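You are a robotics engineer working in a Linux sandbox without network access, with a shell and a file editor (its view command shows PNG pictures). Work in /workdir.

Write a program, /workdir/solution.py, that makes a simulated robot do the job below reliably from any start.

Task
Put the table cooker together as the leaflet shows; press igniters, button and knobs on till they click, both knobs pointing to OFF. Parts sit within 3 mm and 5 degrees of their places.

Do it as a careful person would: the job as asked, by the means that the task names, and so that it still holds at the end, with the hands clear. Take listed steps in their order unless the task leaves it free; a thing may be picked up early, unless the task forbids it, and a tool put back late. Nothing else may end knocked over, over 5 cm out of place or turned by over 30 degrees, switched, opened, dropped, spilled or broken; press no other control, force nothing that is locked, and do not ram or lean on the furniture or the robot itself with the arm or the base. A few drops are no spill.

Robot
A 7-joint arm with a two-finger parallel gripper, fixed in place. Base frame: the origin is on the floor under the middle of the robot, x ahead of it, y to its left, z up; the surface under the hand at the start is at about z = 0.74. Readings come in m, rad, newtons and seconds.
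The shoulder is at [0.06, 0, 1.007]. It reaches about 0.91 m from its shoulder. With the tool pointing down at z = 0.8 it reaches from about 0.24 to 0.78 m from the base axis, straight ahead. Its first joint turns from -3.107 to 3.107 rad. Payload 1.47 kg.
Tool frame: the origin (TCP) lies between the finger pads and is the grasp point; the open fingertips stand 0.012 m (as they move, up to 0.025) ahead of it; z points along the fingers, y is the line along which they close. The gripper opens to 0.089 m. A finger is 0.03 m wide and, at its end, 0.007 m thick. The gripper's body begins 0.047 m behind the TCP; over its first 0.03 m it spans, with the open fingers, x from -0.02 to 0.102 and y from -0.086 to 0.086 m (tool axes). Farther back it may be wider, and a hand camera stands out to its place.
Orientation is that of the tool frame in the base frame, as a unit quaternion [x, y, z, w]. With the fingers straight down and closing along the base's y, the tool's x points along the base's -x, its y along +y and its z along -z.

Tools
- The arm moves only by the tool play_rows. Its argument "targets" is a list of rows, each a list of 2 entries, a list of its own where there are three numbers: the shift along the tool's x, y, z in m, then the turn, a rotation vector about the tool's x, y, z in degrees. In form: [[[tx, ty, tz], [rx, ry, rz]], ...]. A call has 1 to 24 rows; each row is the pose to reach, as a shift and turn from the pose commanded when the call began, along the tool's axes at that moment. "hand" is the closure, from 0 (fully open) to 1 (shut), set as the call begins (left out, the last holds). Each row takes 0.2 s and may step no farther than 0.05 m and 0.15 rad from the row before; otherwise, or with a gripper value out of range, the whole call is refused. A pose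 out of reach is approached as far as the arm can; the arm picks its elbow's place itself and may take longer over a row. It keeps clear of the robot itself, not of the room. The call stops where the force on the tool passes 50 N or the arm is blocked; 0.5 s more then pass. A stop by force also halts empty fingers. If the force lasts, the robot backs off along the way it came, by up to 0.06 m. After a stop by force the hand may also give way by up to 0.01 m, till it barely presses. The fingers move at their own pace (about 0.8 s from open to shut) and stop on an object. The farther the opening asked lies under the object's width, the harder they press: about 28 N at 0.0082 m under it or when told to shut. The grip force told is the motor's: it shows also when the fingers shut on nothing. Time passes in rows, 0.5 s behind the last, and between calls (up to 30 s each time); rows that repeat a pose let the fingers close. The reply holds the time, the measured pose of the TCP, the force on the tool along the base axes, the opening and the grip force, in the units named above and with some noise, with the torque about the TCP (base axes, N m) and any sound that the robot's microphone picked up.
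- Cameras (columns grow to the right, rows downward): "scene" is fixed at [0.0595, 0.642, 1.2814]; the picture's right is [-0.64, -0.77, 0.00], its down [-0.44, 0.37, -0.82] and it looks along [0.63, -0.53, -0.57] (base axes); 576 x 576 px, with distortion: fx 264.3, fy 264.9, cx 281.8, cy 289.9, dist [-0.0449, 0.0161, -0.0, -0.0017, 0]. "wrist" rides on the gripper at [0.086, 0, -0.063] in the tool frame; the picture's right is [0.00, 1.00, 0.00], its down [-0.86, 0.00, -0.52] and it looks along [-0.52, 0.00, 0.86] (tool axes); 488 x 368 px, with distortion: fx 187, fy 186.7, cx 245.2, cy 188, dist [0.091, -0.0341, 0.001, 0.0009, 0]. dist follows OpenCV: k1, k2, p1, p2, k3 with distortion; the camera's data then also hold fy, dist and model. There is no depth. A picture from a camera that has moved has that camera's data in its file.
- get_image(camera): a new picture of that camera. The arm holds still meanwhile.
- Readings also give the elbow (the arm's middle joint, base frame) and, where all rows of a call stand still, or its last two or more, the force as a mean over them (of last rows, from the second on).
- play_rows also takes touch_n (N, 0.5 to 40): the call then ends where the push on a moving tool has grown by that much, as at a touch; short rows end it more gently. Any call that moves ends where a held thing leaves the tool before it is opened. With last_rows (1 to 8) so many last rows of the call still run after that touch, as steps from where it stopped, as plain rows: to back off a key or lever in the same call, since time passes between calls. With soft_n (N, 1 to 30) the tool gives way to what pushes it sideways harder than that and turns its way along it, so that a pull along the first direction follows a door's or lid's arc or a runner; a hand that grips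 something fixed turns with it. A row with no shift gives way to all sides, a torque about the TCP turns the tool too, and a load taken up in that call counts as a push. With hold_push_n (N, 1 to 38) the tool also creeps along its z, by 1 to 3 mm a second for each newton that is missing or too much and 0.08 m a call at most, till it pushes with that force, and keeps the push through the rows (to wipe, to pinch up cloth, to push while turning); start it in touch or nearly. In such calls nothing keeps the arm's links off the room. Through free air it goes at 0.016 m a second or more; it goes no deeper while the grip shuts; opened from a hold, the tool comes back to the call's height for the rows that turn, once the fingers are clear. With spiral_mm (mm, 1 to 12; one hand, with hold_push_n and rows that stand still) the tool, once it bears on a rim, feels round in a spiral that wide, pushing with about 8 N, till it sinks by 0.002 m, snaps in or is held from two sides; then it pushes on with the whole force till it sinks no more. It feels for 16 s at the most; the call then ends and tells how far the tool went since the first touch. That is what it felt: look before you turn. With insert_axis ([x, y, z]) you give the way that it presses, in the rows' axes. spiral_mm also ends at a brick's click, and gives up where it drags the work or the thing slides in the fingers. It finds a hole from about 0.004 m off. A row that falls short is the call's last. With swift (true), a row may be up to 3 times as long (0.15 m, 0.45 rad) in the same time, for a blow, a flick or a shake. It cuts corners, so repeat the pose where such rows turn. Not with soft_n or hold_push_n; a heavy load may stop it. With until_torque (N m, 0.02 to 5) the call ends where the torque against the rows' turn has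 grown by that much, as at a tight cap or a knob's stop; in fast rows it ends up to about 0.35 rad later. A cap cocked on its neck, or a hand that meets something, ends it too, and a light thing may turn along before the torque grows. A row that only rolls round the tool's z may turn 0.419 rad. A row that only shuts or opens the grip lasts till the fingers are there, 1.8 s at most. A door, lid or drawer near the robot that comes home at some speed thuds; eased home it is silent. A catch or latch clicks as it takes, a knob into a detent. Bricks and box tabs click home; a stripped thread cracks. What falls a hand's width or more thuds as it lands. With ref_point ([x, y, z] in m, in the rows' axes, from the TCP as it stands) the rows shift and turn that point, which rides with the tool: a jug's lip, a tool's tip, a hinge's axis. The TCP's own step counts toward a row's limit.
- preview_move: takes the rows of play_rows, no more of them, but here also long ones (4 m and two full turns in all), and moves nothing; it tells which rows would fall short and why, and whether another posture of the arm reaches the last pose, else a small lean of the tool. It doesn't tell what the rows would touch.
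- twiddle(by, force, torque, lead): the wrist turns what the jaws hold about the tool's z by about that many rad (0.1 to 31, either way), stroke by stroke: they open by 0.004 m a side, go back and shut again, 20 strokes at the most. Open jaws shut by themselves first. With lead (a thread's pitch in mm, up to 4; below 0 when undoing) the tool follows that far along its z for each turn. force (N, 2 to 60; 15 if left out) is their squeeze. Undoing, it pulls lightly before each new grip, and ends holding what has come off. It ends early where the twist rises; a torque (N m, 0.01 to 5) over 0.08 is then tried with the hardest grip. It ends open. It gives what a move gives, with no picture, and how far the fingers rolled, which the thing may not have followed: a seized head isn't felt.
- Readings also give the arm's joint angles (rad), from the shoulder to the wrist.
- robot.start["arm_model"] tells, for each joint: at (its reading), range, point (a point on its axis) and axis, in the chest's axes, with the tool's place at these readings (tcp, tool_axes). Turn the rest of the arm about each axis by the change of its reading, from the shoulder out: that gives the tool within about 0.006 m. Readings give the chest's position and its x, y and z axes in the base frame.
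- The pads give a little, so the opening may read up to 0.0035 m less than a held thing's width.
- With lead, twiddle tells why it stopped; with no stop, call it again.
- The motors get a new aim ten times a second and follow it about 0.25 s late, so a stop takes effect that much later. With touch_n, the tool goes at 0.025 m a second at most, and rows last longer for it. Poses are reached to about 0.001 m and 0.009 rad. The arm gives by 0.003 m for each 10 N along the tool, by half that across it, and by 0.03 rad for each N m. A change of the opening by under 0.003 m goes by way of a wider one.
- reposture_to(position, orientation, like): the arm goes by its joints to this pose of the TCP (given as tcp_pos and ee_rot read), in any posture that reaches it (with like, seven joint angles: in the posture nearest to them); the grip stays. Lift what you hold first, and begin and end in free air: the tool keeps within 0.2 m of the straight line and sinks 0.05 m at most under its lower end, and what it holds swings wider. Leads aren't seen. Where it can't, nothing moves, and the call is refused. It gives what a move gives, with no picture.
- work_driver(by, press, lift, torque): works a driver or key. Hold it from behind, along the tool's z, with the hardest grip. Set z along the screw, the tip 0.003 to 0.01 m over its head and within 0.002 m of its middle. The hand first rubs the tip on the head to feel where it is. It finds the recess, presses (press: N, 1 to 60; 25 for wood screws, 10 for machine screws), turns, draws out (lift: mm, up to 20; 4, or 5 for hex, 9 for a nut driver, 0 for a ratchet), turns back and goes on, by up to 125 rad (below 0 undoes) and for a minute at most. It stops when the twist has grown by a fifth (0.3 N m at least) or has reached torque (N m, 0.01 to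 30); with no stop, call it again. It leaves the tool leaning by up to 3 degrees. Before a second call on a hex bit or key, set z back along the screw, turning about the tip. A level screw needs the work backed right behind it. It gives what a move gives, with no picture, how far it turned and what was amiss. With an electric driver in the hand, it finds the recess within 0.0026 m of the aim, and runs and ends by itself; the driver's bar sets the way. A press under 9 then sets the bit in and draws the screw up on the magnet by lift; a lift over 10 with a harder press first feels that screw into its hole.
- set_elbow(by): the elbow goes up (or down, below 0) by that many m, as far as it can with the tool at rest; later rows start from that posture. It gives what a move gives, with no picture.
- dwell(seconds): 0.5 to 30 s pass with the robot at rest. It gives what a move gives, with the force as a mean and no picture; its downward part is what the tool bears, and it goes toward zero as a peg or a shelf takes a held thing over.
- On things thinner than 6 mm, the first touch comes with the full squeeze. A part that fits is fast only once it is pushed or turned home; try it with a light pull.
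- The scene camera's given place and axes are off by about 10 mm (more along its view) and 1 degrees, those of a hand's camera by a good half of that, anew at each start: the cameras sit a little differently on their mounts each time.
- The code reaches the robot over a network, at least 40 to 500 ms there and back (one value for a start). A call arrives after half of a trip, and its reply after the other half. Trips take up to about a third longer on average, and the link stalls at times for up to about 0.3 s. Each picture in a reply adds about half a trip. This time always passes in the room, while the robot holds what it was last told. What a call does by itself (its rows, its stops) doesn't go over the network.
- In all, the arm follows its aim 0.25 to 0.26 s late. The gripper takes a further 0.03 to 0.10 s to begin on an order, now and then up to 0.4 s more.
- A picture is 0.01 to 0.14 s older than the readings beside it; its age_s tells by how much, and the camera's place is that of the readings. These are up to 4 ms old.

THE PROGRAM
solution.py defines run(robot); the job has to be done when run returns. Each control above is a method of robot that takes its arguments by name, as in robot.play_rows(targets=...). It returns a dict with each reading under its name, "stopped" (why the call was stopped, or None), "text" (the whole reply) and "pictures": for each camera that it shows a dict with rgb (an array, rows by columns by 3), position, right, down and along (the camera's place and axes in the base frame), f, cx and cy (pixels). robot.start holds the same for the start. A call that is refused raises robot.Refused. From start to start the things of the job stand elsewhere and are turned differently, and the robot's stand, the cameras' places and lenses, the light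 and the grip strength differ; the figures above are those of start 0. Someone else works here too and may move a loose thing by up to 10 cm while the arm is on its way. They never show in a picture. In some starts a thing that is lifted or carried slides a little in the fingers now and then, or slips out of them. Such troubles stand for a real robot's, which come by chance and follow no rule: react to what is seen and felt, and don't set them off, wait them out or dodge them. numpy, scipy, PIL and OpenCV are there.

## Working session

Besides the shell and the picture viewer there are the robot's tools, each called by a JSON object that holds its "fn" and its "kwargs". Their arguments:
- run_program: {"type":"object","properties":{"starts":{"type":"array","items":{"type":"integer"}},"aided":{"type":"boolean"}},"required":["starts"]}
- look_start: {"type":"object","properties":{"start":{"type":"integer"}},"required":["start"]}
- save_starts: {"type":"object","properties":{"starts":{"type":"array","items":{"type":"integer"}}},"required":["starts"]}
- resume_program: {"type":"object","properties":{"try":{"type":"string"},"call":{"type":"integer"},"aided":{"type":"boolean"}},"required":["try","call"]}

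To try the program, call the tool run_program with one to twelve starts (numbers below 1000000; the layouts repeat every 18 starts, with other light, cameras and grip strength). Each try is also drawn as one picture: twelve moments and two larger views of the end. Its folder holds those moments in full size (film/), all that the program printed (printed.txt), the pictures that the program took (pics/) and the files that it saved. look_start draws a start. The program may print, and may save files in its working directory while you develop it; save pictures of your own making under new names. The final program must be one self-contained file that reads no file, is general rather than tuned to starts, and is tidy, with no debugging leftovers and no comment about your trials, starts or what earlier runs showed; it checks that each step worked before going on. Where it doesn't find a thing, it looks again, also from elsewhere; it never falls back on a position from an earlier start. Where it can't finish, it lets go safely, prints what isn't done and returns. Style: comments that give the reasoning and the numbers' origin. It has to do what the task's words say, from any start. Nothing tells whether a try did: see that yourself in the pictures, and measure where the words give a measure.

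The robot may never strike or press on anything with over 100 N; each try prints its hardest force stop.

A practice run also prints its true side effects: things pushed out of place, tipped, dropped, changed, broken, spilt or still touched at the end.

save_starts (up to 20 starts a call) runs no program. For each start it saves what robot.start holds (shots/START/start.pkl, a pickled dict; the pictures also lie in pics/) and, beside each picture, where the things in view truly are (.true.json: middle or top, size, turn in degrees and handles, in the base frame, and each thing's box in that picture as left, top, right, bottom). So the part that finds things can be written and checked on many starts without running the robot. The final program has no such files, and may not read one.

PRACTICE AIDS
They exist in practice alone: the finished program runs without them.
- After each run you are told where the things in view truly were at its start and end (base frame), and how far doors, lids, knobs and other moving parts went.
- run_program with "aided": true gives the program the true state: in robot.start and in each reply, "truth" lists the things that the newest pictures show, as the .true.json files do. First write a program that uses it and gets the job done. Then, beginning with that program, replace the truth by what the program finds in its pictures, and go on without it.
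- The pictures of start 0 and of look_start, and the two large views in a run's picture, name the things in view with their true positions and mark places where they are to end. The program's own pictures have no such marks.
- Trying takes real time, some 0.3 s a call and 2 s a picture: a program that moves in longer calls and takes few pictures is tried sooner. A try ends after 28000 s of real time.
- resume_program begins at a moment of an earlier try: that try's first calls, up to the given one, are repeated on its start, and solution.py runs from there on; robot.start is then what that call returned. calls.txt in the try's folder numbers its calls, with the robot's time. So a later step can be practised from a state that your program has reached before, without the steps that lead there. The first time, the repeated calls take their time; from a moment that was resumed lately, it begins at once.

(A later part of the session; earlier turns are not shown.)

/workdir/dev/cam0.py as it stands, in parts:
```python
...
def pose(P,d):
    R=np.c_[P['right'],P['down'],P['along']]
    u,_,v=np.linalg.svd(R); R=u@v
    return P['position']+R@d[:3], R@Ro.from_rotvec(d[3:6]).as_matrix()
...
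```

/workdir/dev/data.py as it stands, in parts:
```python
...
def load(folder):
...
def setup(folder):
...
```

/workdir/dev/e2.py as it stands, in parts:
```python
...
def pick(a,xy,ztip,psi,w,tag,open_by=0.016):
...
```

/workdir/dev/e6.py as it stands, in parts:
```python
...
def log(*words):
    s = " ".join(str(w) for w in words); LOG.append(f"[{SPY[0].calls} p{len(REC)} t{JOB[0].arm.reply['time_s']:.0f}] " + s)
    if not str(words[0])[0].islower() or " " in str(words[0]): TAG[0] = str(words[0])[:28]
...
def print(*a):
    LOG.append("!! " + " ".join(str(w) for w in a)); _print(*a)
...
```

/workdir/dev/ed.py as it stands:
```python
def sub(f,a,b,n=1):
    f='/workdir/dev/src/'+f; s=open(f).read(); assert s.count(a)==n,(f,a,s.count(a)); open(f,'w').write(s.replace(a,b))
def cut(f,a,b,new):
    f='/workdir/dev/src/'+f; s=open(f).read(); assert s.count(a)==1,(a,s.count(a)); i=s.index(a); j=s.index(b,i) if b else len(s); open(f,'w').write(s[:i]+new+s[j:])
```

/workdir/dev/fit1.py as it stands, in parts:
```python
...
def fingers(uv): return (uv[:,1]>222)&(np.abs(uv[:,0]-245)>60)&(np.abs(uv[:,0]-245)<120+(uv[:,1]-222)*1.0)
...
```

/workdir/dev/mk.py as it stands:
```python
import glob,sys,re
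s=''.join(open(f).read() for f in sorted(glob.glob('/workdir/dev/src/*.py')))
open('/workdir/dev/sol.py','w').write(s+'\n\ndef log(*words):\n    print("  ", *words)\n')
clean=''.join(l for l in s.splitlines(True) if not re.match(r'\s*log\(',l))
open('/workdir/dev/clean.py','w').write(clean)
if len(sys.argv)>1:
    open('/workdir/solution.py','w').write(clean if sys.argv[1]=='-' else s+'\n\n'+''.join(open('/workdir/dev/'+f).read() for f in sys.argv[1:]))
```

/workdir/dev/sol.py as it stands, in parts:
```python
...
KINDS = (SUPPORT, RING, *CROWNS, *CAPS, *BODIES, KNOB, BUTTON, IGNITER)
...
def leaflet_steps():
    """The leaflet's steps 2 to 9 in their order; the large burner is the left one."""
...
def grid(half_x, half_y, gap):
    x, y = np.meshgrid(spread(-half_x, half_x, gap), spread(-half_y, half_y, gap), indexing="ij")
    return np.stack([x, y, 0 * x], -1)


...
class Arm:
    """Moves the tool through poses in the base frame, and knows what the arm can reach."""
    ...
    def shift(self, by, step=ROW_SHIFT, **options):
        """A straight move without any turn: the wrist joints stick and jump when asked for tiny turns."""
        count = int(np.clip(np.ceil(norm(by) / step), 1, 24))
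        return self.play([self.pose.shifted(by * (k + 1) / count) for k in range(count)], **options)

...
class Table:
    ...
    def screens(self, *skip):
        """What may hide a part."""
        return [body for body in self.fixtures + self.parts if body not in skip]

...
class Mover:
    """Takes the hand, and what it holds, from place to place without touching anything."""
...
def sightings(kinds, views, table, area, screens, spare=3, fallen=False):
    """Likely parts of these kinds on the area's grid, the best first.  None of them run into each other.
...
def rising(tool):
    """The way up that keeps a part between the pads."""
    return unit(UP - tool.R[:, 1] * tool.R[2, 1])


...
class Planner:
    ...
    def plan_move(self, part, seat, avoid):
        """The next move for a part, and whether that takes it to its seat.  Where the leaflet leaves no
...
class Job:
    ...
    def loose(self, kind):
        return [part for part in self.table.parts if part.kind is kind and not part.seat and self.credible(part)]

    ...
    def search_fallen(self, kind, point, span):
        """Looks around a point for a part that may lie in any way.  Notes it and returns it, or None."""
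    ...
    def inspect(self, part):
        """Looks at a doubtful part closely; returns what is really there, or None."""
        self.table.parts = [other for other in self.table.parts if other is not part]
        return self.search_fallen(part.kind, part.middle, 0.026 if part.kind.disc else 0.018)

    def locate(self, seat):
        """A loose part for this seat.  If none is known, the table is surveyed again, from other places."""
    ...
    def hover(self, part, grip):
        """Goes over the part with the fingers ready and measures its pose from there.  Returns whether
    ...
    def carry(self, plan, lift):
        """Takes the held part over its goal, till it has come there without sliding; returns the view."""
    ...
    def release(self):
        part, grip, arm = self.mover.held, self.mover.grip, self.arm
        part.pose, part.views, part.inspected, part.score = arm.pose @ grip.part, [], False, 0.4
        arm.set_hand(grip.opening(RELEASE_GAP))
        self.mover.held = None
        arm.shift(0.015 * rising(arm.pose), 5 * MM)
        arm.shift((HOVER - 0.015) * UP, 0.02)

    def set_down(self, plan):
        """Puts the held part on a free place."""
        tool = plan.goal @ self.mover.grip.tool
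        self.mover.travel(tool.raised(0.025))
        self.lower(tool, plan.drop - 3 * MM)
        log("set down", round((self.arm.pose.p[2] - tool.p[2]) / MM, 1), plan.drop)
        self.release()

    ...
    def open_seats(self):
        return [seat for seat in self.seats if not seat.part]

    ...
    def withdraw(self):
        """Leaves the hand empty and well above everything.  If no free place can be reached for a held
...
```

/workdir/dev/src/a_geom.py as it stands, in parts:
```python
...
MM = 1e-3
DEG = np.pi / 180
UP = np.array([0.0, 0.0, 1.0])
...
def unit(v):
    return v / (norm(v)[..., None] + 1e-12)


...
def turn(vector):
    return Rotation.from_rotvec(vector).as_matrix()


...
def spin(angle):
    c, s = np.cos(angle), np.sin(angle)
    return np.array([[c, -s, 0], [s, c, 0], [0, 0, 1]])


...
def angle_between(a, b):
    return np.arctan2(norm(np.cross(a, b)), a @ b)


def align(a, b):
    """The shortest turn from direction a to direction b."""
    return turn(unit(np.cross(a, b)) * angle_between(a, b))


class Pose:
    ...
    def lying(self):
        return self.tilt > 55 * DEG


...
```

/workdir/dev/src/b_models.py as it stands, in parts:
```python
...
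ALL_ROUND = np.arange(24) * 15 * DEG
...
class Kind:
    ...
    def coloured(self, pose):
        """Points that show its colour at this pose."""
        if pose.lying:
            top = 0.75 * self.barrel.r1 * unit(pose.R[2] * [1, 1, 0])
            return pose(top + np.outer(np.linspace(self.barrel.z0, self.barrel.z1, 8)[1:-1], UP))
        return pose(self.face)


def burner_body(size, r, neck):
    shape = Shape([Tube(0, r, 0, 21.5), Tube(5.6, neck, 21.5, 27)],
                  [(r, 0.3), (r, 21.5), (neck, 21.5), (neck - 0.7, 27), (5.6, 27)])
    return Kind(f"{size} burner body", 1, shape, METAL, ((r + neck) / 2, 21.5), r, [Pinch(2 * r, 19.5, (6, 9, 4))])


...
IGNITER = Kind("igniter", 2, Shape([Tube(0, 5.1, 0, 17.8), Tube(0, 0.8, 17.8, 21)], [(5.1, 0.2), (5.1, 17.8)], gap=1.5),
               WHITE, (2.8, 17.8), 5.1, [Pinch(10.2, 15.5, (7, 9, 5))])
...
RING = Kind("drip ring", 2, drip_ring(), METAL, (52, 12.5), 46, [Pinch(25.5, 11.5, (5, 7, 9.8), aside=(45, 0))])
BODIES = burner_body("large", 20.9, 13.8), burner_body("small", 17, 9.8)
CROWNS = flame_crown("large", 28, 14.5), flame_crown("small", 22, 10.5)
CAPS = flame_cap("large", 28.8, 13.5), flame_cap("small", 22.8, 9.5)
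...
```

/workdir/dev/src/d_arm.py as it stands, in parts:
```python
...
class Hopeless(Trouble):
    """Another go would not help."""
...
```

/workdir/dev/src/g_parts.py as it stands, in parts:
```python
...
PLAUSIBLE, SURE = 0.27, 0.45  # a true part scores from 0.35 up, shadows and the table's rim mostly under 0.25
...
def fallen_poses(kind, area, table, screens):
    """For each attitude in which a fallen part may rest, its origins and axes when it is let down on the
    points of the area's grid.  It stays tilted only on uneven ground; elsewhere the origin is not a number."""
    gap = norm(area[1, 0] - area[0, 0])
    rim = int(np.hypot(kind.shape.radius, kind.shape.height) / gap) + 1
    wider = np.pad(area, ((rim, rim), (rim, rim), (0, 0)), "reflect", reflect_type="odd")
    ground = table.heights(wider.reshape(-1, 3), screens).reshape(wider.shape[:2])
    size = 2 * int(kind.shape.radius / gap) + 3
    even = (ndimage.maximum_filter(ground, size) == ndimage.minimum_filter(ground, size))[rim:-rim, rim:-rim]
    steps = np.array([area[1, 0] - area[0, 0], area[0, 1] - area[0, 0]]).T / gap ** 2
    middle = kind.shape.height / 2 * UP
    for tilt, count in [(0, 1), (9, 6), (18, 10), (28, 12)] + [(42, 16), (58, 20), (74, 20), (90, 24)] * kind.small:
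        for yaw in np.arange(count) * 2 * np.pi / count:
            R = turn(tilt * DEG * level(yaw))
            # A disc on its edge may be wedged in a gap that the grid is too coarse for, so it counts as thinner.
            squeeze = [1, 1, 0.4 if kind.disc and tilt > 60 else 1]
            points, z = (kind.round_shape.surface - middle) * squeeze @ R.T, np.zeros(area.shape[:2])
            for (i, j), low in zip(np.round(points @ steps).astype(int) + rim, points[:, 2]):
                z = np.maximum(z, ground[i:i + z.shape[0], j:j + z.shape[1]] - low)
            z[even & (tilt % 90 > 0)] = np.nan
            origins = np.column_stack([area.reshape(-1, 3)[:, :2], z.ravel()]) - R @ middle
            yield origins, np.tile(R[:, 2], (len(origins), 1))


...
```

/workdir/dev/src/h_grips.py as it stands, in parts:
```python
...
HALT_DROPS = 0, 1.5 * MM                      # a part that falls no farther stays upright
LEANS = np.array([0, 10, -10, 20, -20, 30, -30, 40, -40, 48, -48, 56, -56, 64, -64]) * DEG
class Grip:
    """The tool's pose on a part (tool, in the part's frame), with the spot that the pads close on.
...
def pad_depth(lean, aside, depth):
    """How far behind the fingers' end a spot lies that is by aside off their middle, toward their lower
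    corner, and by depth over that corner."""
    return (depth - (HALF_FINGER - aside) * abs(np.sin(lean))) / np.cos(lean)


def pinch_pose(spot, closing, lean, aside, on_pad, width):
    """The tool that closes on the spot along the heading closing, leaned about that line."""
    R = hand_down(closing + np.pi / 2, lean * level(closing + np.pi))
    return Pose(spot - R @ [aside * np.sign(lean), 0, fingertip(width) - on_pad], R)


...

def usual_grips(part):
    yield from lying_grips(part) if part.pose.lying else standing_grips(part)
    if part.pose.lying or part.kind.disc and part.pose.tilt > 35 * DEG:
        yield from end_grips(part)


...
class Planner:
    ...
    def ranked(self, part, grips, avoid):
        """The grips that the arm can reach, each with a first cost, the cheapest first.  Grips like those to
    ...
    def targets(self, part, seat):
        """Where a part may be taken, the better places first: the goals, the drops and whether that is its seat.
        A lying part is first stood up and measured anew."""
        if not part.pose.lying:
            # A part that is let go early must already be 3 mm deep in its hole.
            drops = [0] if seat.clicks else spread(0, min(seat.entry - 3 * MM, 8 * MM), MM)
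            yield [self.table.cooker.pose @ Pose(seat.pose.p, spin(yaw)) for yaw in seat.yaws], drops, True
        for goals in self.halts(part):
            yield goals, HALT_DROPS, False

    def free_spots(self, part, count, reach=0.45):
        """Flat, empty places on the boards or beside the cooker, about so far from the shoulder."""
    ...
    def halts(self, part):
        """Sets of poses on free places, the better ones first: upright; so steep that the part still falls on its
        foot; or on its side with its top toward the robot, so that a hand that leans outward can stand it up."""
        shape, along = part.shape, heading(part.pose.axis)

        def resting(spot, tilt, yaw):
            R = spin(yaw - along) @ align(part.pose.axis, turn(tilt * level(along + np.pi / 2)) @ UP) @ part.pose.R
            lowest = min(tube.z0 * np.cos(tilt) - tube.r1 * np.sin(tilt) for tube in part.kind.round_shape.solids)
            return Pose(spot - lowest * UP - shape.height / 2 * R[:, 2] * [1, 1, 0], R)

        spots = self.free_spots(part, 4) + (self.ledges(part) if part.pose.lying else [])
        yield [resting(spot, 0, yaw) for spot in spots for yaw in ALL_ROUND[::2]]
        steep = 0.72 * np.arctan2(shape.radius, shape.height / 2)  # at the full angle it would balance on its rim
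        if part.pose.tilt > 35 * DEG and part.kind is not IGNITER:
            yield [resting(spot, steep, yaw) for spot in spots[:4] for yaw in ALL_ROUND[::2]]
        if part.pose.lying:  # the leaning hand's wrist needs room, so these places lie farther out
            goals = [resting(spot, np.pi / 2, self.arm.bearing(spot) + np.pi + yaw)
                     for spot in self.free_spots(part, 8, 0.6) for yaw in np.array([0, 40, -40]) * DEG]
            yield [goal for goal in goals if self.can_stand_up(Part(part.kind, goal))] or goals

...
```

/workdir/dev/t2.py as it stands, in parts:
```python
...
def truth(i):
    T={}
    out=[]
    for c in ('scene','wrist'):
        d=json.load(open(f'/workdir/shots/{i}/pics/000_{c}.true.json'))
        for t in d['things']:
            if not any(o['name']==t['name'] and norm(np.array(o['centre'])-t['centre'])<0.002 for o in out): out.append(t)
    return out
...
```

```bash
cd /workdir/runs/029_start158; sed -n 1,200p log.txt | cut -c1-220 | sed -n 40,110p; sed -n 150,215p calls.txt; cat /workdir/dev/e9.py | head -60; ls -la /workdir/dev/e*.py
```

```text
[145 p35 t312] cooker [-0.  -0.2  0. ] 0.87
[149 p35 t316] over [-0.1  0.1 -0.3] [-0.   0.  -0.1]
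[150 p35 t320] touch 0.2 drop 0.0 False
[154 p36 t323] seated [ 0.1 -0.9  0. ] [ 0.  0. -0.] [0.72 0.74 0.72] 
[154 p36 t323] small burner body direct R 0.71 tilt 0 lean 0 0 roll -0.0 0.1 [0.47  0.049 0.786]
[156 p37 t331] hover [ 0.3 -0.3 -0. ] 0 0.57 0.66 2
[162 p37 t339] grip 34.2 34.0 [-0.1 -0.4  0.1] [0.6, -0.1, -0.6]
[165 p37 t343] stop: stopped in row 7: the held thing left the tool; the commanded pose is now the measured one
!! small burner body: it slipped out of the fingers
[165 p37 t343] lost at [0.554 0.004 0.825] 0.0
[172 p40 t354] fallen [([0.668, -0.118, 0.757], 90, -63, np.float64(0.57))]
[179 p43 t397] cooker [-0.1  0.1  0. ] 0.92
[179 p43 t397] review right drip ring 3
[179 p43 t397] seated [-0.6  0.6  0.3] [ 0. -0. -0.] [0.77 0.77 0.77] 
[186 p46 t408] fallen [([0.665, -0.114, 0.757], 90, 117, np.float64(0.55))]
[186 p46 t408] small burner body halt R 0.68 tilt 90 lean 0 53 roll 2.5 0.0 [0.371 0.398 0.758]
[188 p47 t428] hover [-0.1  0.1  0. ] 90 0.55 0.57 3
[192 p47 t435] grip 26.7 27.0 [-0.5 -0.3 -0.5] [0.2, 0.8, 0.0]
[198 p48 t450] in hand [0.28 0.1 ] [1.8 0.1 0.7] [0.1 0.  0.1] 1.9
[201 p48 t457] set down -0.4 0.0015
[211 p51 t472] fallen []
!! No loose small burner body is known; looking over the table again.
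[237 p63 t546] fallen []
[246 p66 t572] fallen []
[253 p69 t595] fallen []
[260 p72 t620] fallen []
!! No loose small burner body is known; looking over the table again.
[278 p81 t652] small burner body direct R 0.54 tilt 0 lean 0 0 roll 0.1 0.1 [0.47  0.049 0.786]
[280 p82 t686] hover [-0. -0. -0.] 0 0.52 0.39 2
[284 p82 t693] grip 34.1 34.0 [ 0.3 -0.3  0. ] [-0.3, -0.5, -0.2]
[288 p83 t698] in hand [0.28 0.2 ] [ 0.2  0.2 -0. ] [-0.1 -1.2 -0. ] 0.3
[288 p83 t698] cooker [-0.2 -0.1  0. ] 0.89
[293 p83 t704] over [-0.3 -0.1  0.4] [ 0.2 -0.3 -0.3]
[294 p83 t705] touch 16.1 drop 0.0 False
[295 p83 t722] spiral [ 1.2  0.9 15.9] False None
[298 p84 t726] in hand [0.25 0.2 ] [0.8 0.2 0.2] [ 0.  -0.2  0. ] 0.8
[298 p84 t726] cooker [-0.2 -0.5  0. ] 0.83
[303 p84 t731] over [ 0.8 -0.2  0.7] [-0.1 -0.2  0.1]
[304 p84 t733] touch 16.2 drop 0.0 False
[305 p84 t750] spiral [ 2.6  0.5 15.9] False None
[308 p85 t754] in hand [0.29 0.22] [0.5 0.1 0.4] [-0.1 -1.1 -0. ] 0.6
[308 p85 t754] cooker [ 0.1 -0.3  0. ] 0.91
[310 p85 t757] over [-0.2 -0.1 -0.2] [0.2 0.  0. ]
[311 p85 t758] touch 15.9 drop 0.0 False
[312 p85 t776] spiral [ 2.   0.3 15.7] False None
!! small burner body: it didn't go into its place
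[315 p85 t788] set down -0.1 0.0
[324 p88 t802] cooker [-0.3 -0.2  0. ] 0.89
[324 p88 t802] review right drip ring 3
[324 p88 t802] seated [-0.6  0.5  0.1] [-0.  0. -0.] [0.81 0.8  0.81] 
[330 p91 t814] fallen [([0.477, -0.167, 0.761], 0, -28, np.float64(0.31))]
[338 p94 t835] fallen []
!! No loose small burner body is known; looking over the table again.
[364 p106 t906] fallen []
[365 p106 t918] untwist [-0.5 -0.6  0.6  2.4  0.4  1.3 -0.4]
[366 p106 t920] untwisted [ 0.3 -0.5  0.   2.4  0.   1.2  0. ]
[375 p109 t937] fallen []
[383 p112 t964] fallen []
[389 p115 t984] fallen [([0.476, -0.167, 0.761], 0, -55, np.float64(0.29))]
[396 p118 t1003] fallen []
!! No loose small burner body is known; looking over the table again.
[423 p130 t1072] fallen [([0.574, 0.126, 0.757], 90, 178, np.float64(0.35))]
[423 p130 t1072] small burner body halt R 0.6 tilt 90 lean 10 10 roll 0.3 0.0 [0.486 0.525 0.765]
!! small burner body: the small burner body was no longer where it had been seen
[439 p137 t1130] fallen []
[442 p138 t1145] untwist [-2.   0.7  2.5  2.4 -0.4  1.3  0.4]
[443 p138 t1150] untwisted [ 0.3 -0.5  0.   2.4  0.   1.2  0. ]
[447 p140 t1156] fallen [([0.476, -0.167, 0.761], 0, -27, np.float64(0.32))]
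!! No loose small burner body is known; looking over the table again.
[475 p152 t1238] fallen [([0.24, -0.035, 0.757], 87, -179, np.float64(0.37))]
[482 p155 t1262] fallen [([0.476, -0.167, 0.761], 0, -19, np.float64(0.34))]
150 320.0 s play_rows
151 321.1 s play_rows
152 322.4 s play_rows
153 323.4 s play_rows
154 323.6 s get_image
155 330.8 s play_rows
156 331.0 s get_image
157 332.5 s play_rows
158 333.4 s play_rows
159 334.3 s play_rows
160 336.6 s play_rows
161 337.4 s play_rows
162 338.7 s play_rows
163 340.0 s play_rows
164 341.1 s play_rows
165 343.3 s play_rows
166 344.2 s play_rows
167 347.2 s play_rows
168 347.4 s get_image
169 350.6 s play_rows
170 350.8 s get_image
171 354.0 s play_rows
172 354.4 s get_image
173 388.6 s play_rows
174 388.8 s get_image
175 392.0 s play_rows
176 392.2 s get_image
177 393.5 s set_elbow
178 396.6 s play_rows
179 396.8 s get_image
180 401.8 s play_rows
181 402.0 s get_image
182 403.3 s set_elbow
183 406.1 s play_rows
184 406.2 s get_image
185 408.4 s play_rows
186 408.5 s get_image
187 428.3 s play_rows
188 428.5 s get_image
189 430.5 s play_rows
190 432.8 s play_rows
191 433.6 s play_rows
192 434.7 s play_rows
193 436.0 s play_rows
194 437.2 s play_rows
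195 443.9 s play_rows
196 449.4 s play_rows
197 450.5 s play_rows
198 450.7 s get_image
199 452.1 s set_elbow
200 453.2 s play_rows
201 457.2 s play_rows
202 458.3 s play_rows
203 459.6 s play_rows
204 460.7 s play_rows
205 464.9 s play_rows
206 465.0 s get_image
207 466.8 s set_elbow
208 469.5 s play_rows
209 469.7 s get_image
210 472.5 s play_rows
211 472.7 s get_image
212 481.3 s play_rows
213 481.5 s get_image
214 483.5 s play_rows
215 483.7 s get_image
class Chain:
    def __init__(self, start):
        m = start["arm_model"]
        self.at, self.range, self.points, self.axes = (np.array(m[k]) for k in ("at", "range", "point", "axis"))
        self.axes = unit(self.axes)
        self.chest = Pose(start["chest position"], Rotation.from_matrix(np.array(start["chest axes"]).T).as_matrix())
        self.tool = Pose(m["tcp"], Rotation.from_matrix(np.array(m["tool_axes"]).T).as_matrix())
    def fk(self, q):
        frame, points, axes = self.chest, [], []
        for point, axis, R in zip(self.points, self.axes, turn(self.axes * (q - self.at)[:, None])):
            points.append(frame(point)); axes.append(frame.R @ axis)
            frame = frame @ Pose(point - R @ point, R)
        return frame @ self.tool, np.array(points), np.array(axes)


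def run(robot):
    robot = Spy(robot)
    np.set_printoptions(precision=2, suppress=True, linewidth=200)
    arm = Arm(robot); c = Chain(robot.start); rng = np.random.default_rng(int(abs(robot.start["tcp_pos"][0]) * 1e4))
    r = robot.preview_move(targets=[[[0, 0, 0.02], [0, 0, 20]], [[0.1, 0, 0.02], [0, 0, 120]]]); print({k: v for k, v in r.items()})
    def home():
        q = np.array([0.2, -0.3, 0, 2.0, 0, 1.4, 0]); pose = c.fk(q)[0]
        try:
            arm.take(robot.reposture_to(position=pose.p.tolist(), orientation=Rotation.from_matrix(pose.R).as_quat().tolist(), like=q.tolist()))
        except robot.Refused as e: print(e)
        print("home", np.array(arm.reply["joint angles"]), arm.reply["time_s"])
    try:
      for k in range(70):
        while True:
            b = rng.uniform(-1.0, 0.9); yaw = b + rng.uniform(-2.3, 2.3) * rng.choice([0.2, 1]); lean = rng.uniform(0, 1.1) * rng.choice([0, 0.5, 1]); la = b + rng.uniform(-1, 1) * rng.choice([0, 1])
            goal = Pose(arm.shoulder * [1, 1, 0] + rng.uniform(0.25, 0.6) * level(b) + rng.uniform(0.97, 1.03) * UP, hand_down(yaw, -lean * level(la + np.pi / 2)))
            if arm.spare_reach(goal) > 0.01 and abs(arm.roll(goal)) < 2.8 and goal.p[0] < 0.56: break
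        rows = arm.rows_to(goal)
        for i in range(0, len(rows), 6):
            try: arm.play(rows[i:i + 6])
            except NoWay: break
        q = np.array(arm.reply["joint angles"])
        if k % 3 == 2: arm.take(robot.set_elbow(by=float(rng.choice([0.3, 0.3, 0.01, -0.01]))))
        if np.abs(q[[2, 4]]).max() > 1.9 or apart(goal, arm.pose) > 0.01:
            print("drift", q); home()
    finally:
        pickle.dump(dict(start=robot.start, states=robot.states), open("rec.pkl", "wb"))
-rw-r--r-- 1 agent agent 1658 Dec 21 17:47 /workdir/dev/e1.py
-rw-r--r-- 1 agent agent 2660 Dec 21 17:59 /workdir/dev/e2.py
-rw-r--r-- 1 agent agent 1154 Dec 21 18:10 /workdir/dev/e2lib.py
-rw-r--r-- 1 agent agent  949 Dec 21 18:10 /workdir/dev/e3.py
-rw-r--r-- 1 agent agent 1769 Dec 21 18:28 /workdir/dev/e4.py
-rw-r--r-- 1 agent agent 1335 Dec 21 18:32 /workdir/dev/e5.py
-rw-r--r-- 1 agent agent 1022 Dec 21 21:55 /workdir/dev/e6.py
-rw-r--r-- 1 agent agent  397 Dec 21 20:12 /workdir/dev/e7.py
-rw-r--r-- 1 agent agent 2469 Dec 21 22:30 /workdir/dev/e8.py
-rw-r--r-- 1 agent agent 2555 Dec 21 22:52 /workdir/dev/e9.py
-rw-r--r-- 1 agent agent  326 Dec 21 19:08 /workdir/dev/ed.py
```

```bash
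cd /workdir/runs; for d in 0[12]*; do [ -f $d/rec.pkl ] && [ -f $d/log.txt ] && grep -H -E "(body|crown|cap) halt" $d/log.txt | cut -c1-150; done | head -60; echo; grep -h -E "(body|crown|cap) halt" 0[12]*/log.txt | wc -l; grep -l -E "body halt" 0[12]*/log.txt
```

```text
5
029_start158/log.txt
```

```bash
cd /workdir/dev; export OMP_NUM_THREADS=1 OPENBLAS_NUM_THREADS=1
cat > /tmp/p1.py <<'EOF'
from ed import *
sub('a_geom.py','''    """The shortest turn from direction a to direction b."""
    return turn(unit(np.cross(a, b)) * angle_between(a, b))''','''    """The shortest turn from direction a to direction b; from up to down it goes about x."""
    return turn(unit(np.cross(a, b) + [1e-8, 0, 0]) * angle_between(a, b))''')
sub('a_geom.py','''        return self.tilt > 55 * DEG
''','''        return 55 * DEG < self.tilt <= 135 * DEG

    @property
    def inverted(self):
        return self.tilt > 135 * DEG
''')
sub('b_models.py','''        return pose(self.face)

''','''        return pose(self.face * [1, 1, 0] if pose.inverted else self.face)

''')
sub('b_models.py','''def burner_body(size, r, neck):''','''def burner_body(size, r, neck, bore):''')
sub('b_models.py','''[(r, 0.3), (r, 21.5), (neck, 21.5)''','''[(bore, 0), (r, 0.3), (r, 21.5), (neck, 21.5)''')
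sub('b_models.py','''burner_body("large", 20.9, 13.8), burner_body("small", 17, 9.8)''','''burner_body("large", 20.9, 13.8, 11.6), burner_body("small", 17, 9.8, 8.6)''')
sub('g_parts.py','''    for tilt, count in [(0, 1), (9, 6), (18, 10), (28, 12)] + [(42, 16), (58, 20), (74, 20), (90, 24)] * kind.small:
''','''    for tilt, count in ([(0, 1), (9, 6), (18, 10), (28, 12)] + [(42, 16), (58, 20), (74, 20), (90, 24)] * kind.small
                        + [(180, 1)] * (kind in BODIES + CAPS)):
''')
sub('h_grips.py','''def usual_grips(part):
''','''def inverted_grips(part):
    """Grips across the foot of a part that stands on its head, with the corners of far leaning fingers."""
    foot, spot, aside = part.shape.solids[0], 1.5 * MM * UP, 12 * MM
    for lean, closing in itertools.product(LEANS[5:], ALL_ROUND):
        on_pad = min(pad_depth(lean, aside, foot.z1 - 2.8 * MM), 9 * MM)
        tool = pinch_pose(spot * -1, closing, lean, aside, on_pad, 2 * foot.r1)
        yield Grip(Pose(R=align(UP, -UP)) @ tool, spot, 2 * foot.r1, 0.5 * abs(lean), lean)


def usual_grips(part):
    if part.pose.inverted:
        yield from inverted_grips(part)
        return
''')
sub('h_grips.py','''        A lying part is first stood up and measured anew."""
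        if not part.pose.lying:''','''        A part that has fallen over is first stood up and measured anew."""
        if not (part.pose.lying or part.pose.inverted):''')
sub('h_grips.py','''        yield [resting(spot, 0, yaw) for spot in spots for yaw in ALL_ROUND[::2]]
        steep = 0.72 * np.arctan2(shape.radius, shape.height / 2)  # at the full angle it would balance on its rim
        if part.pose.tilt > 35 * DEG and part.kind is not IGNITER:
            yield [resting(spot, steep, yaw) for spot in spots[:4] for yaw in ALL_ROUND[::2]]
''','''        balance = np.arctan2(shape.radius, shape.height / 2)  # at this tilt it would balance on its rim
        if part.pose.inverted:  # one grip turns it by little more than a quarter, but about any level line
            for tilt in (0.9 * balance, np.pi / 2):
                goals = [resting(spot, tilt, yaw) for spot in spots for yaw in ALL_ROUND[::2]]
                yield [Pose(goal.p, goal.R @ spin(own)) for goal in goals for own in ALL_ROUND]
        yield [resting(spot, 0, yaw) for spot in spots for yaw in ALL_ROUND[::2]]
        if part.pose.tilt > 35 * DEG and part.kind is not IGNITER:
            yield [resting(spot, 0.72 * balance, yaw) for spot in spots[:4] for yaw in ALL_ROUND[::2]]
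''')
EOF
PYTHONPATH=.:$PYTHONPATH python3 /tmp/p1.py
cat > flip.py <<'EOF'
def _truth(job, kind):
    T = job.robot.truth[-1][1] if job.robot.truth else []
    return [(t["centre"], t.get("tilt"), t.get("turn")) for t in T if t["name"] == kind.name]
def _tip(job, part, tilts):
    pl = job.planner; shape = part.shape
    def resting(spot, tilt, yaw):
        R = spin(yaw) @ turn([0, tilt, 0])
        lowest = (part.kind.round_shape.surface @ R.T)[:, 2].min()
        return Pose(spot - lowest * UP - shape.height / 2 * R[:, 2] * [1, 1, 0], R)
    for _ in range(3):
        grips = [g for g in usual_grips(part) if part.pose.lying and abs(g.tool.R[2, 1]) < 0.1 or angle_between(g.tool.axis, -UP) > 35 * DEG]
        options, cost = pl.ranked(part, grips, []), lru_cache(maxsize=None)(pl.pick_cost)
        plan = None
        for tilt in tilts:
            goals = [resting(s, tilt * DEG, y) for s in pl.free_spots(part, 3) for y in (ALL_ROUND[::3] if tilt < 179 else [0])]
            goals = [Pose(g.p, g.R @ spin(o)) for g in goals for o in ALL_ROUND]
            if plan := pl.plan(part, options, cost, goals, HALT_DROPS): break
        if not plan: log("FLIP no plan", part.kind.name); return part
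        if job.hover(part, plan.grip): break
    job.pick(part, plan.grip); job.carry(plan, 0.04); job.set_down(plan)
    job.table.parts.remove(part)
    found = job.search_fallen(part.kind, part.middle, 0.06)
    log("FLIP", part.kind.name, tilt, _truth(job, part.kind))
    return found
_assemble = Job.assemble
_fit = Job.fit
DONE = set()
def _fit2(self, seat):
    if seat not in DONE:
        DONE.add(seat); part = self.locate(seat)
        part = _tip(self, part, [90] if seat.kind in BODIES else [116, 110, 106])
        if part and seat.kind in BODIES and part.pose.lying:
            part = self.inspect(part); log("FLIP seen", _truth(self, seat.kind))
            if part: _tip(self, part, [180])
    try:
        return _fit(self, seat)
    finally:
        log("TRUTH", _truth(self, seat.kind))
Job.fit = _fit2
def _assemble2(self):
    self.seats = [s for s in self.seats if s.kind in FLIPPED]
    while True:
        try:
            return _assemble(self)
        except Hopeless as error:
            if not self.open_seats: raise
            seat = self.open_seats[0]
            print("GAVE UP", seat.name, error)
            self.withdraw(); self.seats.remove(seat)
            self.seats = [s for s in self.seats if s.part or s.pose.p[1] * seat.pose.p[1] < 0]
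Job.assemble = _assemble2
def _locate2(self, seat):
    for _ in range(3):
        for part in sorted(self.loose(seat.kind), key=lambda p: -p.score)[:1]:
            if part.inspected or part.score > SURE and part.pose.tilt < 25 * DEG: return part
            self.inspect(part) or self.search_fallen(part.kind, part.middle, 0.08)
    raise Hopeless("not seen")
Job.locate = _locate2
FLIPPED = BODIES + CROWNS + CAPS
ATTEMPTS = 5
EOF
python3 mk.py rec.py e6.py flip.py
python3 - <<'EOF'
import pickle
d=pickle.load(open('/workdir/runs/007_start1/rec.pkl','rb'))
print(d['truth'][-1][1][:3])
EOF
```

```text
[{'name': 'table cooker', 'centre': [0.455, 0.034, 0.774], 'size': [0.34, 0.234, 0.069], 'yaw': -90.0, 'tilt': 0, 'foot_top_z': [0.74, 0.809]}, {'name': 'drip ring', 'centre': [0.54, 0.399, 0.754], 'size': [0.116, 0.113, 0.013], 'yaw': -90.0, 'tilt': 0, 'foot_top_z': [0.748, 0.761]}, {'name': 'large burner body', 'centre': [0.505, 0.282, 0.761], 'size': [0.042, 0.042, 0.027], 'yaw': 83.0, 'tilt': 0, 'foot_top_z': [0.748, 0.775]}]
```

```bash
cd /workdir/dev; export OMP_NUM_THREADS=1 OPENBLAS_NUM_THREADS=1
cat > /tmp/p1.py <<'EOF'
from ed import *
sub('i_job.py','''        self.mover.held = None
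        arm.shift(0.015 * rising(arm.pose), 5 * MM)
''','''        self.mover.held = None
        if part.kind.disc and part.pose.lying:  # it may lean on the fingertips as it falls
            arm.shift(-0.03 * arm.pose.axis, 3 * MM)
        arm.shift(0.015 * rising(arm.pose), 5 * MM)
''')
EOF
PYTHONPATH=.:$PYTHONPATH python3 /tmp/p1.py
sed -i 's/t.get("turn")/t.get("yaw")/' flip.py
python3 mk.py rec.py e6.py flip.py
cat > /tmp/d1.py <<'EOF'
from data import *
import sol
d,mount,W,table,T=setup('/workdir/runs/028_start141')
class R: 
    start=d['start']
arm=Arm(R); arm.mount=mount
mover=Mover(arm,table); pl=Planner(mover)
area = table.cooker.pose(grid(0.31, 0.56, 2.5 * MM) + [0.06, 0, -0.045])
table.parts=sightings(KINDS,W[6:15]+W[:6],table,area,table.screens())
seats=leaflet_steps()
for seat in seats:
    if seat.kind in BODIES+CROWNS+CAPS:
        part=[p for p in table.parts if p.kind is seat.kind][0]
        old=part.pose
        part.pose=Pose(old(part.shape.height*UP),align(UP,-UP)); t=time.time()
        try:
            plan,direct=pl.plan_move(part,seat,[])
            tool=part.pose@plan.grip.tool
            print(seat.name,round(part.score,2),old.p.round(2),direct,'lean',round(angle_between(tool.axis,-UP)/DEG),round(angle_between((plan.goal@plan.grip.tool).axis,-UP)/DEG),'tilt',round(plan.goal.tilt/DEG),'y.z',round((plan.goal@plan.grip.tool).R[2,1],2),plan.goal.p.round(3),plan.drop,round(time.time()-t))
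        except Trouble as e: print(seat.name,old.p.round(2),e,round(time.time()-t))
        part.pose=old
EOF
PYTHONPATH=.:$PYTHONPATH timeout 570 python3 /tmp/d1.py
```

```text
large burner body 0.75 [0.5  0.26 0.75] False lean 64 26 tilt 90 y.z 0.0 [ 0.51  -0.272  0.768] 0.0015 5
small burner body 0.74 [ 0.59 -0.23  0.75] False lean 40 50 tilt 90 y.z -0.0 [ 0.527 -0.239  0.764] 0.0015 31
large flame crown 0.62 [0.72 0.31 0.74] False lean 48 42 tilt 90 y.z -0.0 [ 0.504 -0.266  0.775] 0 4
small flame crown 0.68 [ 0.71 -0.29  0.74] False lean 64 26 tilt 90 y.z -0.0 [ 0.504 -0.269  0.769] 0 6
large flame cap 0.77 [0.42 0.26 0.75] False lean 64 44 tilt 72 y.z -0.0 [0.354 0.277 0.772] 0 2
small flame cap 0.82 [ 0.42 -0.21  0.75] False lean 40 50 tilt 90 y.z -0.0 [ 0.514 -0.283  0.77 ] 0.0015 4
```

{"fn": "run_program", "kwargs": {"starts": [158,141,134,152], "aided": true}}

```text
start 158: the program ran to its end; ended at 875 s after 479 calls; force stops 0; side effects: none; picture: runs/030_start158/film.png
truly, at the start (base frame, m): table cooker middle [0.455, 0.134, 0.774], turned -90.0 degrees; drip ring middle [0.54, 0.499, 0.754], turned -90.0 degrees; large burner body middle [0.683, 0.392, 0.753], turned -27.0 degrees; large flame crown middle [0.663, 0.516, 0.746], turned 71.0 degrees; large flame cap middle [0.49, 0.363, 0.754], turned -25.0 degrees; pan support middle [0.31, 0.582, 0.765], turned -153.0 degrees; drip ring middle [0.62, -0.28, 0.753], turned 95.0 degrees; small burner body middle [0.689, -0.171, 0.753], turned -105.0 degrees; small flame crown middle [0.369, -0.173, 0.754], turned 36.0 degrees; small flame cap middle [0.57, -0.122, 0.754], turned 28.0 degrees; pan support middle [0.392, -0.297, 0.769], turned -83.0 degrees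; igniter middle [0.28, 0.11, 0.75], turned 112.0 degrees; gas knob middle [0.571, 0.39, 0.759], turned 64.0 degrees; igniter middle [0.258, -0.193, 0.75], turned 143.0 degrees; gas knob middle [0.275, -0.041, 0.756], turned -12.0 degrees; spark button middle [0.325, -0.089, 0.755], turned 14.0 degrees
truly, at the end (base frame, m): table cooker middle [0.455, 0.134, 0.774], turned -90.0 degrees; drip ring middle [0.54, 0.499, 0.754], turned -90.0 degrees; large burner body middle [0.47, 0.219, 0.799], turned 144.0 degrees; large flame crown middle [0.471, 0.219, 0.814], turned 86.0 degrees; large flame cap middle [0.471, 0.219, 0.82], turned 102.0 degrees; pan support middle [0.31, 0.582, 0.765], turned -153.0 degrees; drip ring middle [0.62, -0.28, 0.753], turned 95.0 degrees; small burner body middle [0.47, 0.05, 0.799], turned -88.0 degrees; small flame crown middle [0.469, 0.05, 0.814], turned -123.0 degrees; small flame cap middle [0.376, 0.414, 0.754], turned 59.0 degrees; pan support middle [0.392, -0.297, 0.769], turned -83.0 degrees; igniter middle [0.28, 0.11, 0.75], turned 112.0 degrees; gas knob middle [0.571, 0.39, 0.759], turned 64.0 degrees; igniter middle [0.258, -0.193, 0.75], turned 143.0 degrees; gas knob middle [0.275, -0.041, 0.756], turned -12.0 degrees; spark button middle [0.325, -0.089, 0.755], turned 14.0 degrees
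large burner body: it slipped out of the fingers
large burner body: there is no clear way for the arm
large flame crown: there is no clear way for the arm
large flame cap: it slipped out of the fingers
small flame cap: there is no clear way for the arm
small flame cap: it slipped out of the fingers
small flame cap: it doesn't sit in its place
small flame cap: it didn't go into its place
The small flame crown is no longer in its place.
GAVE UP small flame cap 5 attempts at the small flame cap have failed
The cooker is assembled.
calls 476 time 874.9 1279 cpu 94

start 141: the program ran to its end; ended at 702 s after 417 calls; force stops 0; side effects: none; picture: runs/030_start141/film.png
truly, at the start (base frame, m): table cooker middle [0.455, 0.034, 0.774], turned -90.0 degrees; drip ring middle [0.58, 0.467, 0.754], turned 168.0 degrees; large burner body middle [0.504, 0.259, 0.761], turned 146.0 degrees; large flame crown middle [0.72, 0.311, 0.746], turned -104.0 degrees; large flame cap middle [0.417, 0.264, 0.754], turned -90.0 degrees; pan support middle [0.335, 0.407, 0.769], turned -169.0 degrees; drip ring middle [0.558, -0.422, 0.753], turned 129.0 degrees; small burner body middle [0.593, -0.228, 0.761], turned -14.0 degrees; small flame crown middle [0.712, -0.287, 0.746], turned -50.0 degrees; small flame cap middle [0.421, -0.214, 0.754], turned -91.0 degrees; pan support middle [0.388, -0.352, 0.769], turned 4.0 degrees; gas knob middle [0.257, 0.081, 0.751], turned 15.0 degrees; igniter middle [0.31, -0.029, 0.75], turned -173.0 degrees; gas knob middle [0.322, -0.181, 0.759], turned -42.0 degrees; spark button middle [0.285, 0.023, 0.747], turned 72.0 degrees; yellow prep board middle [0.445, -0.281, 0.747], turned -90.0 degrees
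truly, at the end (base frame, m): table cooker middle [0.455, 0.034, 0.774], turned -90.0 degrees; drip ring middle [0.58, 0.467, 0.754], turned 168.0 degrees; large burner body middle [0.47, 0.119, 0.799], turned 120.0 degrees; large flame crown middle [0.47, 0.119, 0.814], turned -119.0 degrees; large flame cap middle [0.47, 0.119, 0.82], turned 16.0 degrees; pan support middle [0.335, 0.407, 0.769], turned -169.0 degrees; drip ring middle [0.558, -0.422, 0.753], turned 129.0 degrees; small burner body middle [0.47, -0.051, 0.799], turned 16.0 degrees; small flame crown middle [0.47, -0.05, 0.814], turned -105.0 degrees; small flame cap middle [0.47, -0.05, 0.82], turned -61.0 degrees; pan support middle [0.388, -0.352, 0.769], turned 4.0 degrees; igniter middle [0.245, 0.294, 0.75], turned -70.0 degrees; gas knob middle [0.257, 0.081, 0.751], turned 15.0 degrees; gas knob middle [0.322, -0.181, 0.759], turned -42.0 degrees; spark button middle [0.285, 0.023, 0.747], turned 72.0 degrees; table cooker leaflet middle [0.747, -0.018, 0.873], turned -89.0 degrees
large flame crown: there is no clear way for the arm
small flame cap: there is no clear way for the arm
The cooker is assembled.
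calls 417 time 701.6 997 cpu 80

start 134: the program ran to its end; ended at 887 s after 439 calls; force stops 0; side effects: none; picture: runs/030_start134/film.png
truly, at the start (base frame, m): table cooker middle [0.455, 0.134, 0.774], turned -90.0 degrees; drip ring middle [0.54, 0.499, 0.754], turned -90.0 degrees; large burner body middle [0.701, 0.423, 0.753], turned -53.0 degrees; large flame crown middle [0.503, 0.364, 0.754], turned -90.0 degrees; large flame cap middle [0.584, 0.349, 0.754], turned 88.0 degrees; pan support middle [0.336, 0.587, 0.765], turned -9.0 degrees; drip ring middle [0.588, -0.238, 0.754], turned -144.0 degrees; small burner body middle [0.534, -0.083, 0.761], turned 33.0 degrees; small flame crown middle [0.29, 0.097, 0.746], turned -152.0 degrees; small flame cap middle [0.258, -0.204, 0.747], turned -159.0 degrees; pan support middle [0.397, -0.319, 0.765], turned 95.0 degrees; igniter middle [0.291, 0.183, 0.75], turned 55.0 degrees; gas knob middle [0.297, 0.239, 0.751], turned 114.0 degrees; igniter middle [0.261, -0.139, 0.75], turned -160.0 degrees; gas knob middle [0.355, -0.107, 0.759], turned 145.0 degrees; spark button middle [0.601, -0.109, 0.755], turned 113.0 degrees
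truly, at the end (base frame, m): table cooker middle [0.455, 0.134, 0.774], turned -90.0 degrees; drip ring middle [0.54, 0.499, 0.754], turned -90.0 degrees; large burner body middle [0.47, 0.219, 0.799], turned -150.0 degrees; large flame crown middle [0.471, 0.219, 0.814], turned -76.0 degrees; large flame cap middle [0.294, 0.431, 0.754], turned -168.0 degrees; pan support middle [0.336, 0.587, 0.765], turned -9.0 degrees; drip ring middle [0.588, -0.238, 0.754], turned -144.0 degrees; small burner body middle [0.47, 0.049, 0.799], turned 46.0 degrees; small flame crown middle [0.47, 0.049, 0.814], turned -135.0 degrees; small flame cap middle [0.34, 0.354, 0.771], turned -119.0 degrees; pan support middle [0.397, -0.319, 0.765], turned 95.0 degrees; igniter middle [0.291, 0.183, 0.75], turned 55.0 degrees; gas knob middle [0.297, 0.239, 0.751], turned 114.0 degrees; igniter middle [0.261, -0.139, 0.75], turned -160.0 degrees; gas knob middle [0.355, -0.107, 0.759], turned 145.0 degrees; spark button middle [0.601, -0.109, 0.755], turned 113.0 degrees
large flame crown: it slipped out of the fingers
GAVE UP large flame cap there is no room to grip the large flame cap
small flame cap: the fingers closed to 6 mm instead of 3 mm
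GAVE UP small flame cap not seen
The cooker is assembled.
calls 439 time 887.3 1198 cpu 102

start 152: the program ran to its end; ended at 941 s after 476 calls; force stops 0; side effects: none; picture: runs/030_start152/film.png
truly, at the start (base frame, m): table cooker middle [0.455, 0.134, 0.774], turned -90.0 degrees; drip ring middle [0.54, 0.499, 0.754], turned -90.0 degrees; large burner body middle [0.701, 0.423, 0.753], turned -53.0 degrees; large flame crown middle [0.503, 0.364, 0.754], turned -90.0 degrees; large flame cap middle [0.584, 0.349, 0.754], turned 88.0 degrees; pan support middle [0.336, 0.587, 0.765], turned -9.0 degrees; drip ring middle [0.588, -0.238, 0.754], turned -144.0 degrees; small burner body middle [0.534, -0.083, 0.761], turned 33.0 degrees; small flame crown middle [0.29, 0.097, 0.746], turned -152.0 degrees; small flame cap middle [0.258, -0.204, 0.747], turned -159.0 degrees; pan support middle [0.397, -0.319, 0.765], turned 95.0 degrees; igniter middle [0.291, 0.183, 0.75], turned 55.0 degrees; gas knob middle [0.297, 0.239, 0.751], turned 114.0 degrees; igniter middle [0.261, -0.139, 0.75], turned -160.0 degrees; gas knob middle [0.355, -0.107, 0.759], turned 145.0 degrees; spark button middle [0.601, -0.109, 0.755], turned 113.0 degrees
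truly, at the end (base frame, m): table cooker middle [0.455, 0.134, 0.774], turned -90.0 degrees; drip ring middle [0.54, 0.499, 0.754], turned -90.0 degrees; large burner body middle [0.47, 0.219, 0.799], turned -110.0 degrees; large flame crown middle [0.471, 0.219, 0.814], turned -16.0 degrees; large flame cap middle [0.295, 0.434, 0.754], turned -169.0 degrees; pan support middle [0.336, 0.587, 0.765], turned -9.0 degrees; drip ring middle [0.588, -0.238, 0.754], turned -144.0 degrees; small burner body middle [0.47, 0.049, 0.799], turned 48.0 degrees; small flame crown middle [0.47, 0.049, 0.814], turned 36.0 degrees; small flame cap middle [0.471, 0.049, 0.82], turned 98.0 degrees; pan support middle [0.397, -0.319, 0.765], turned 95.0 degrees; igniter middle [0.291, 0.183, 0.75], turned 55.0 degrees; gas knob middle [0.297, 0.239, 0.751], turned 114.0 degrees; igniter middle [0.261, -0.139, 0.75], turned -160.0 degrees; gas knob middle [0.355, -0.107, 0.759], turned 145.0 degrees; spark button middle [0.601, -0.109, 0.755], turned 113.0 degrees
GAVE UP large flame cap there is no room to grip the large flame cap
The cooker is assembled.
calls 476 time 941.1 1270 cpu 97
```

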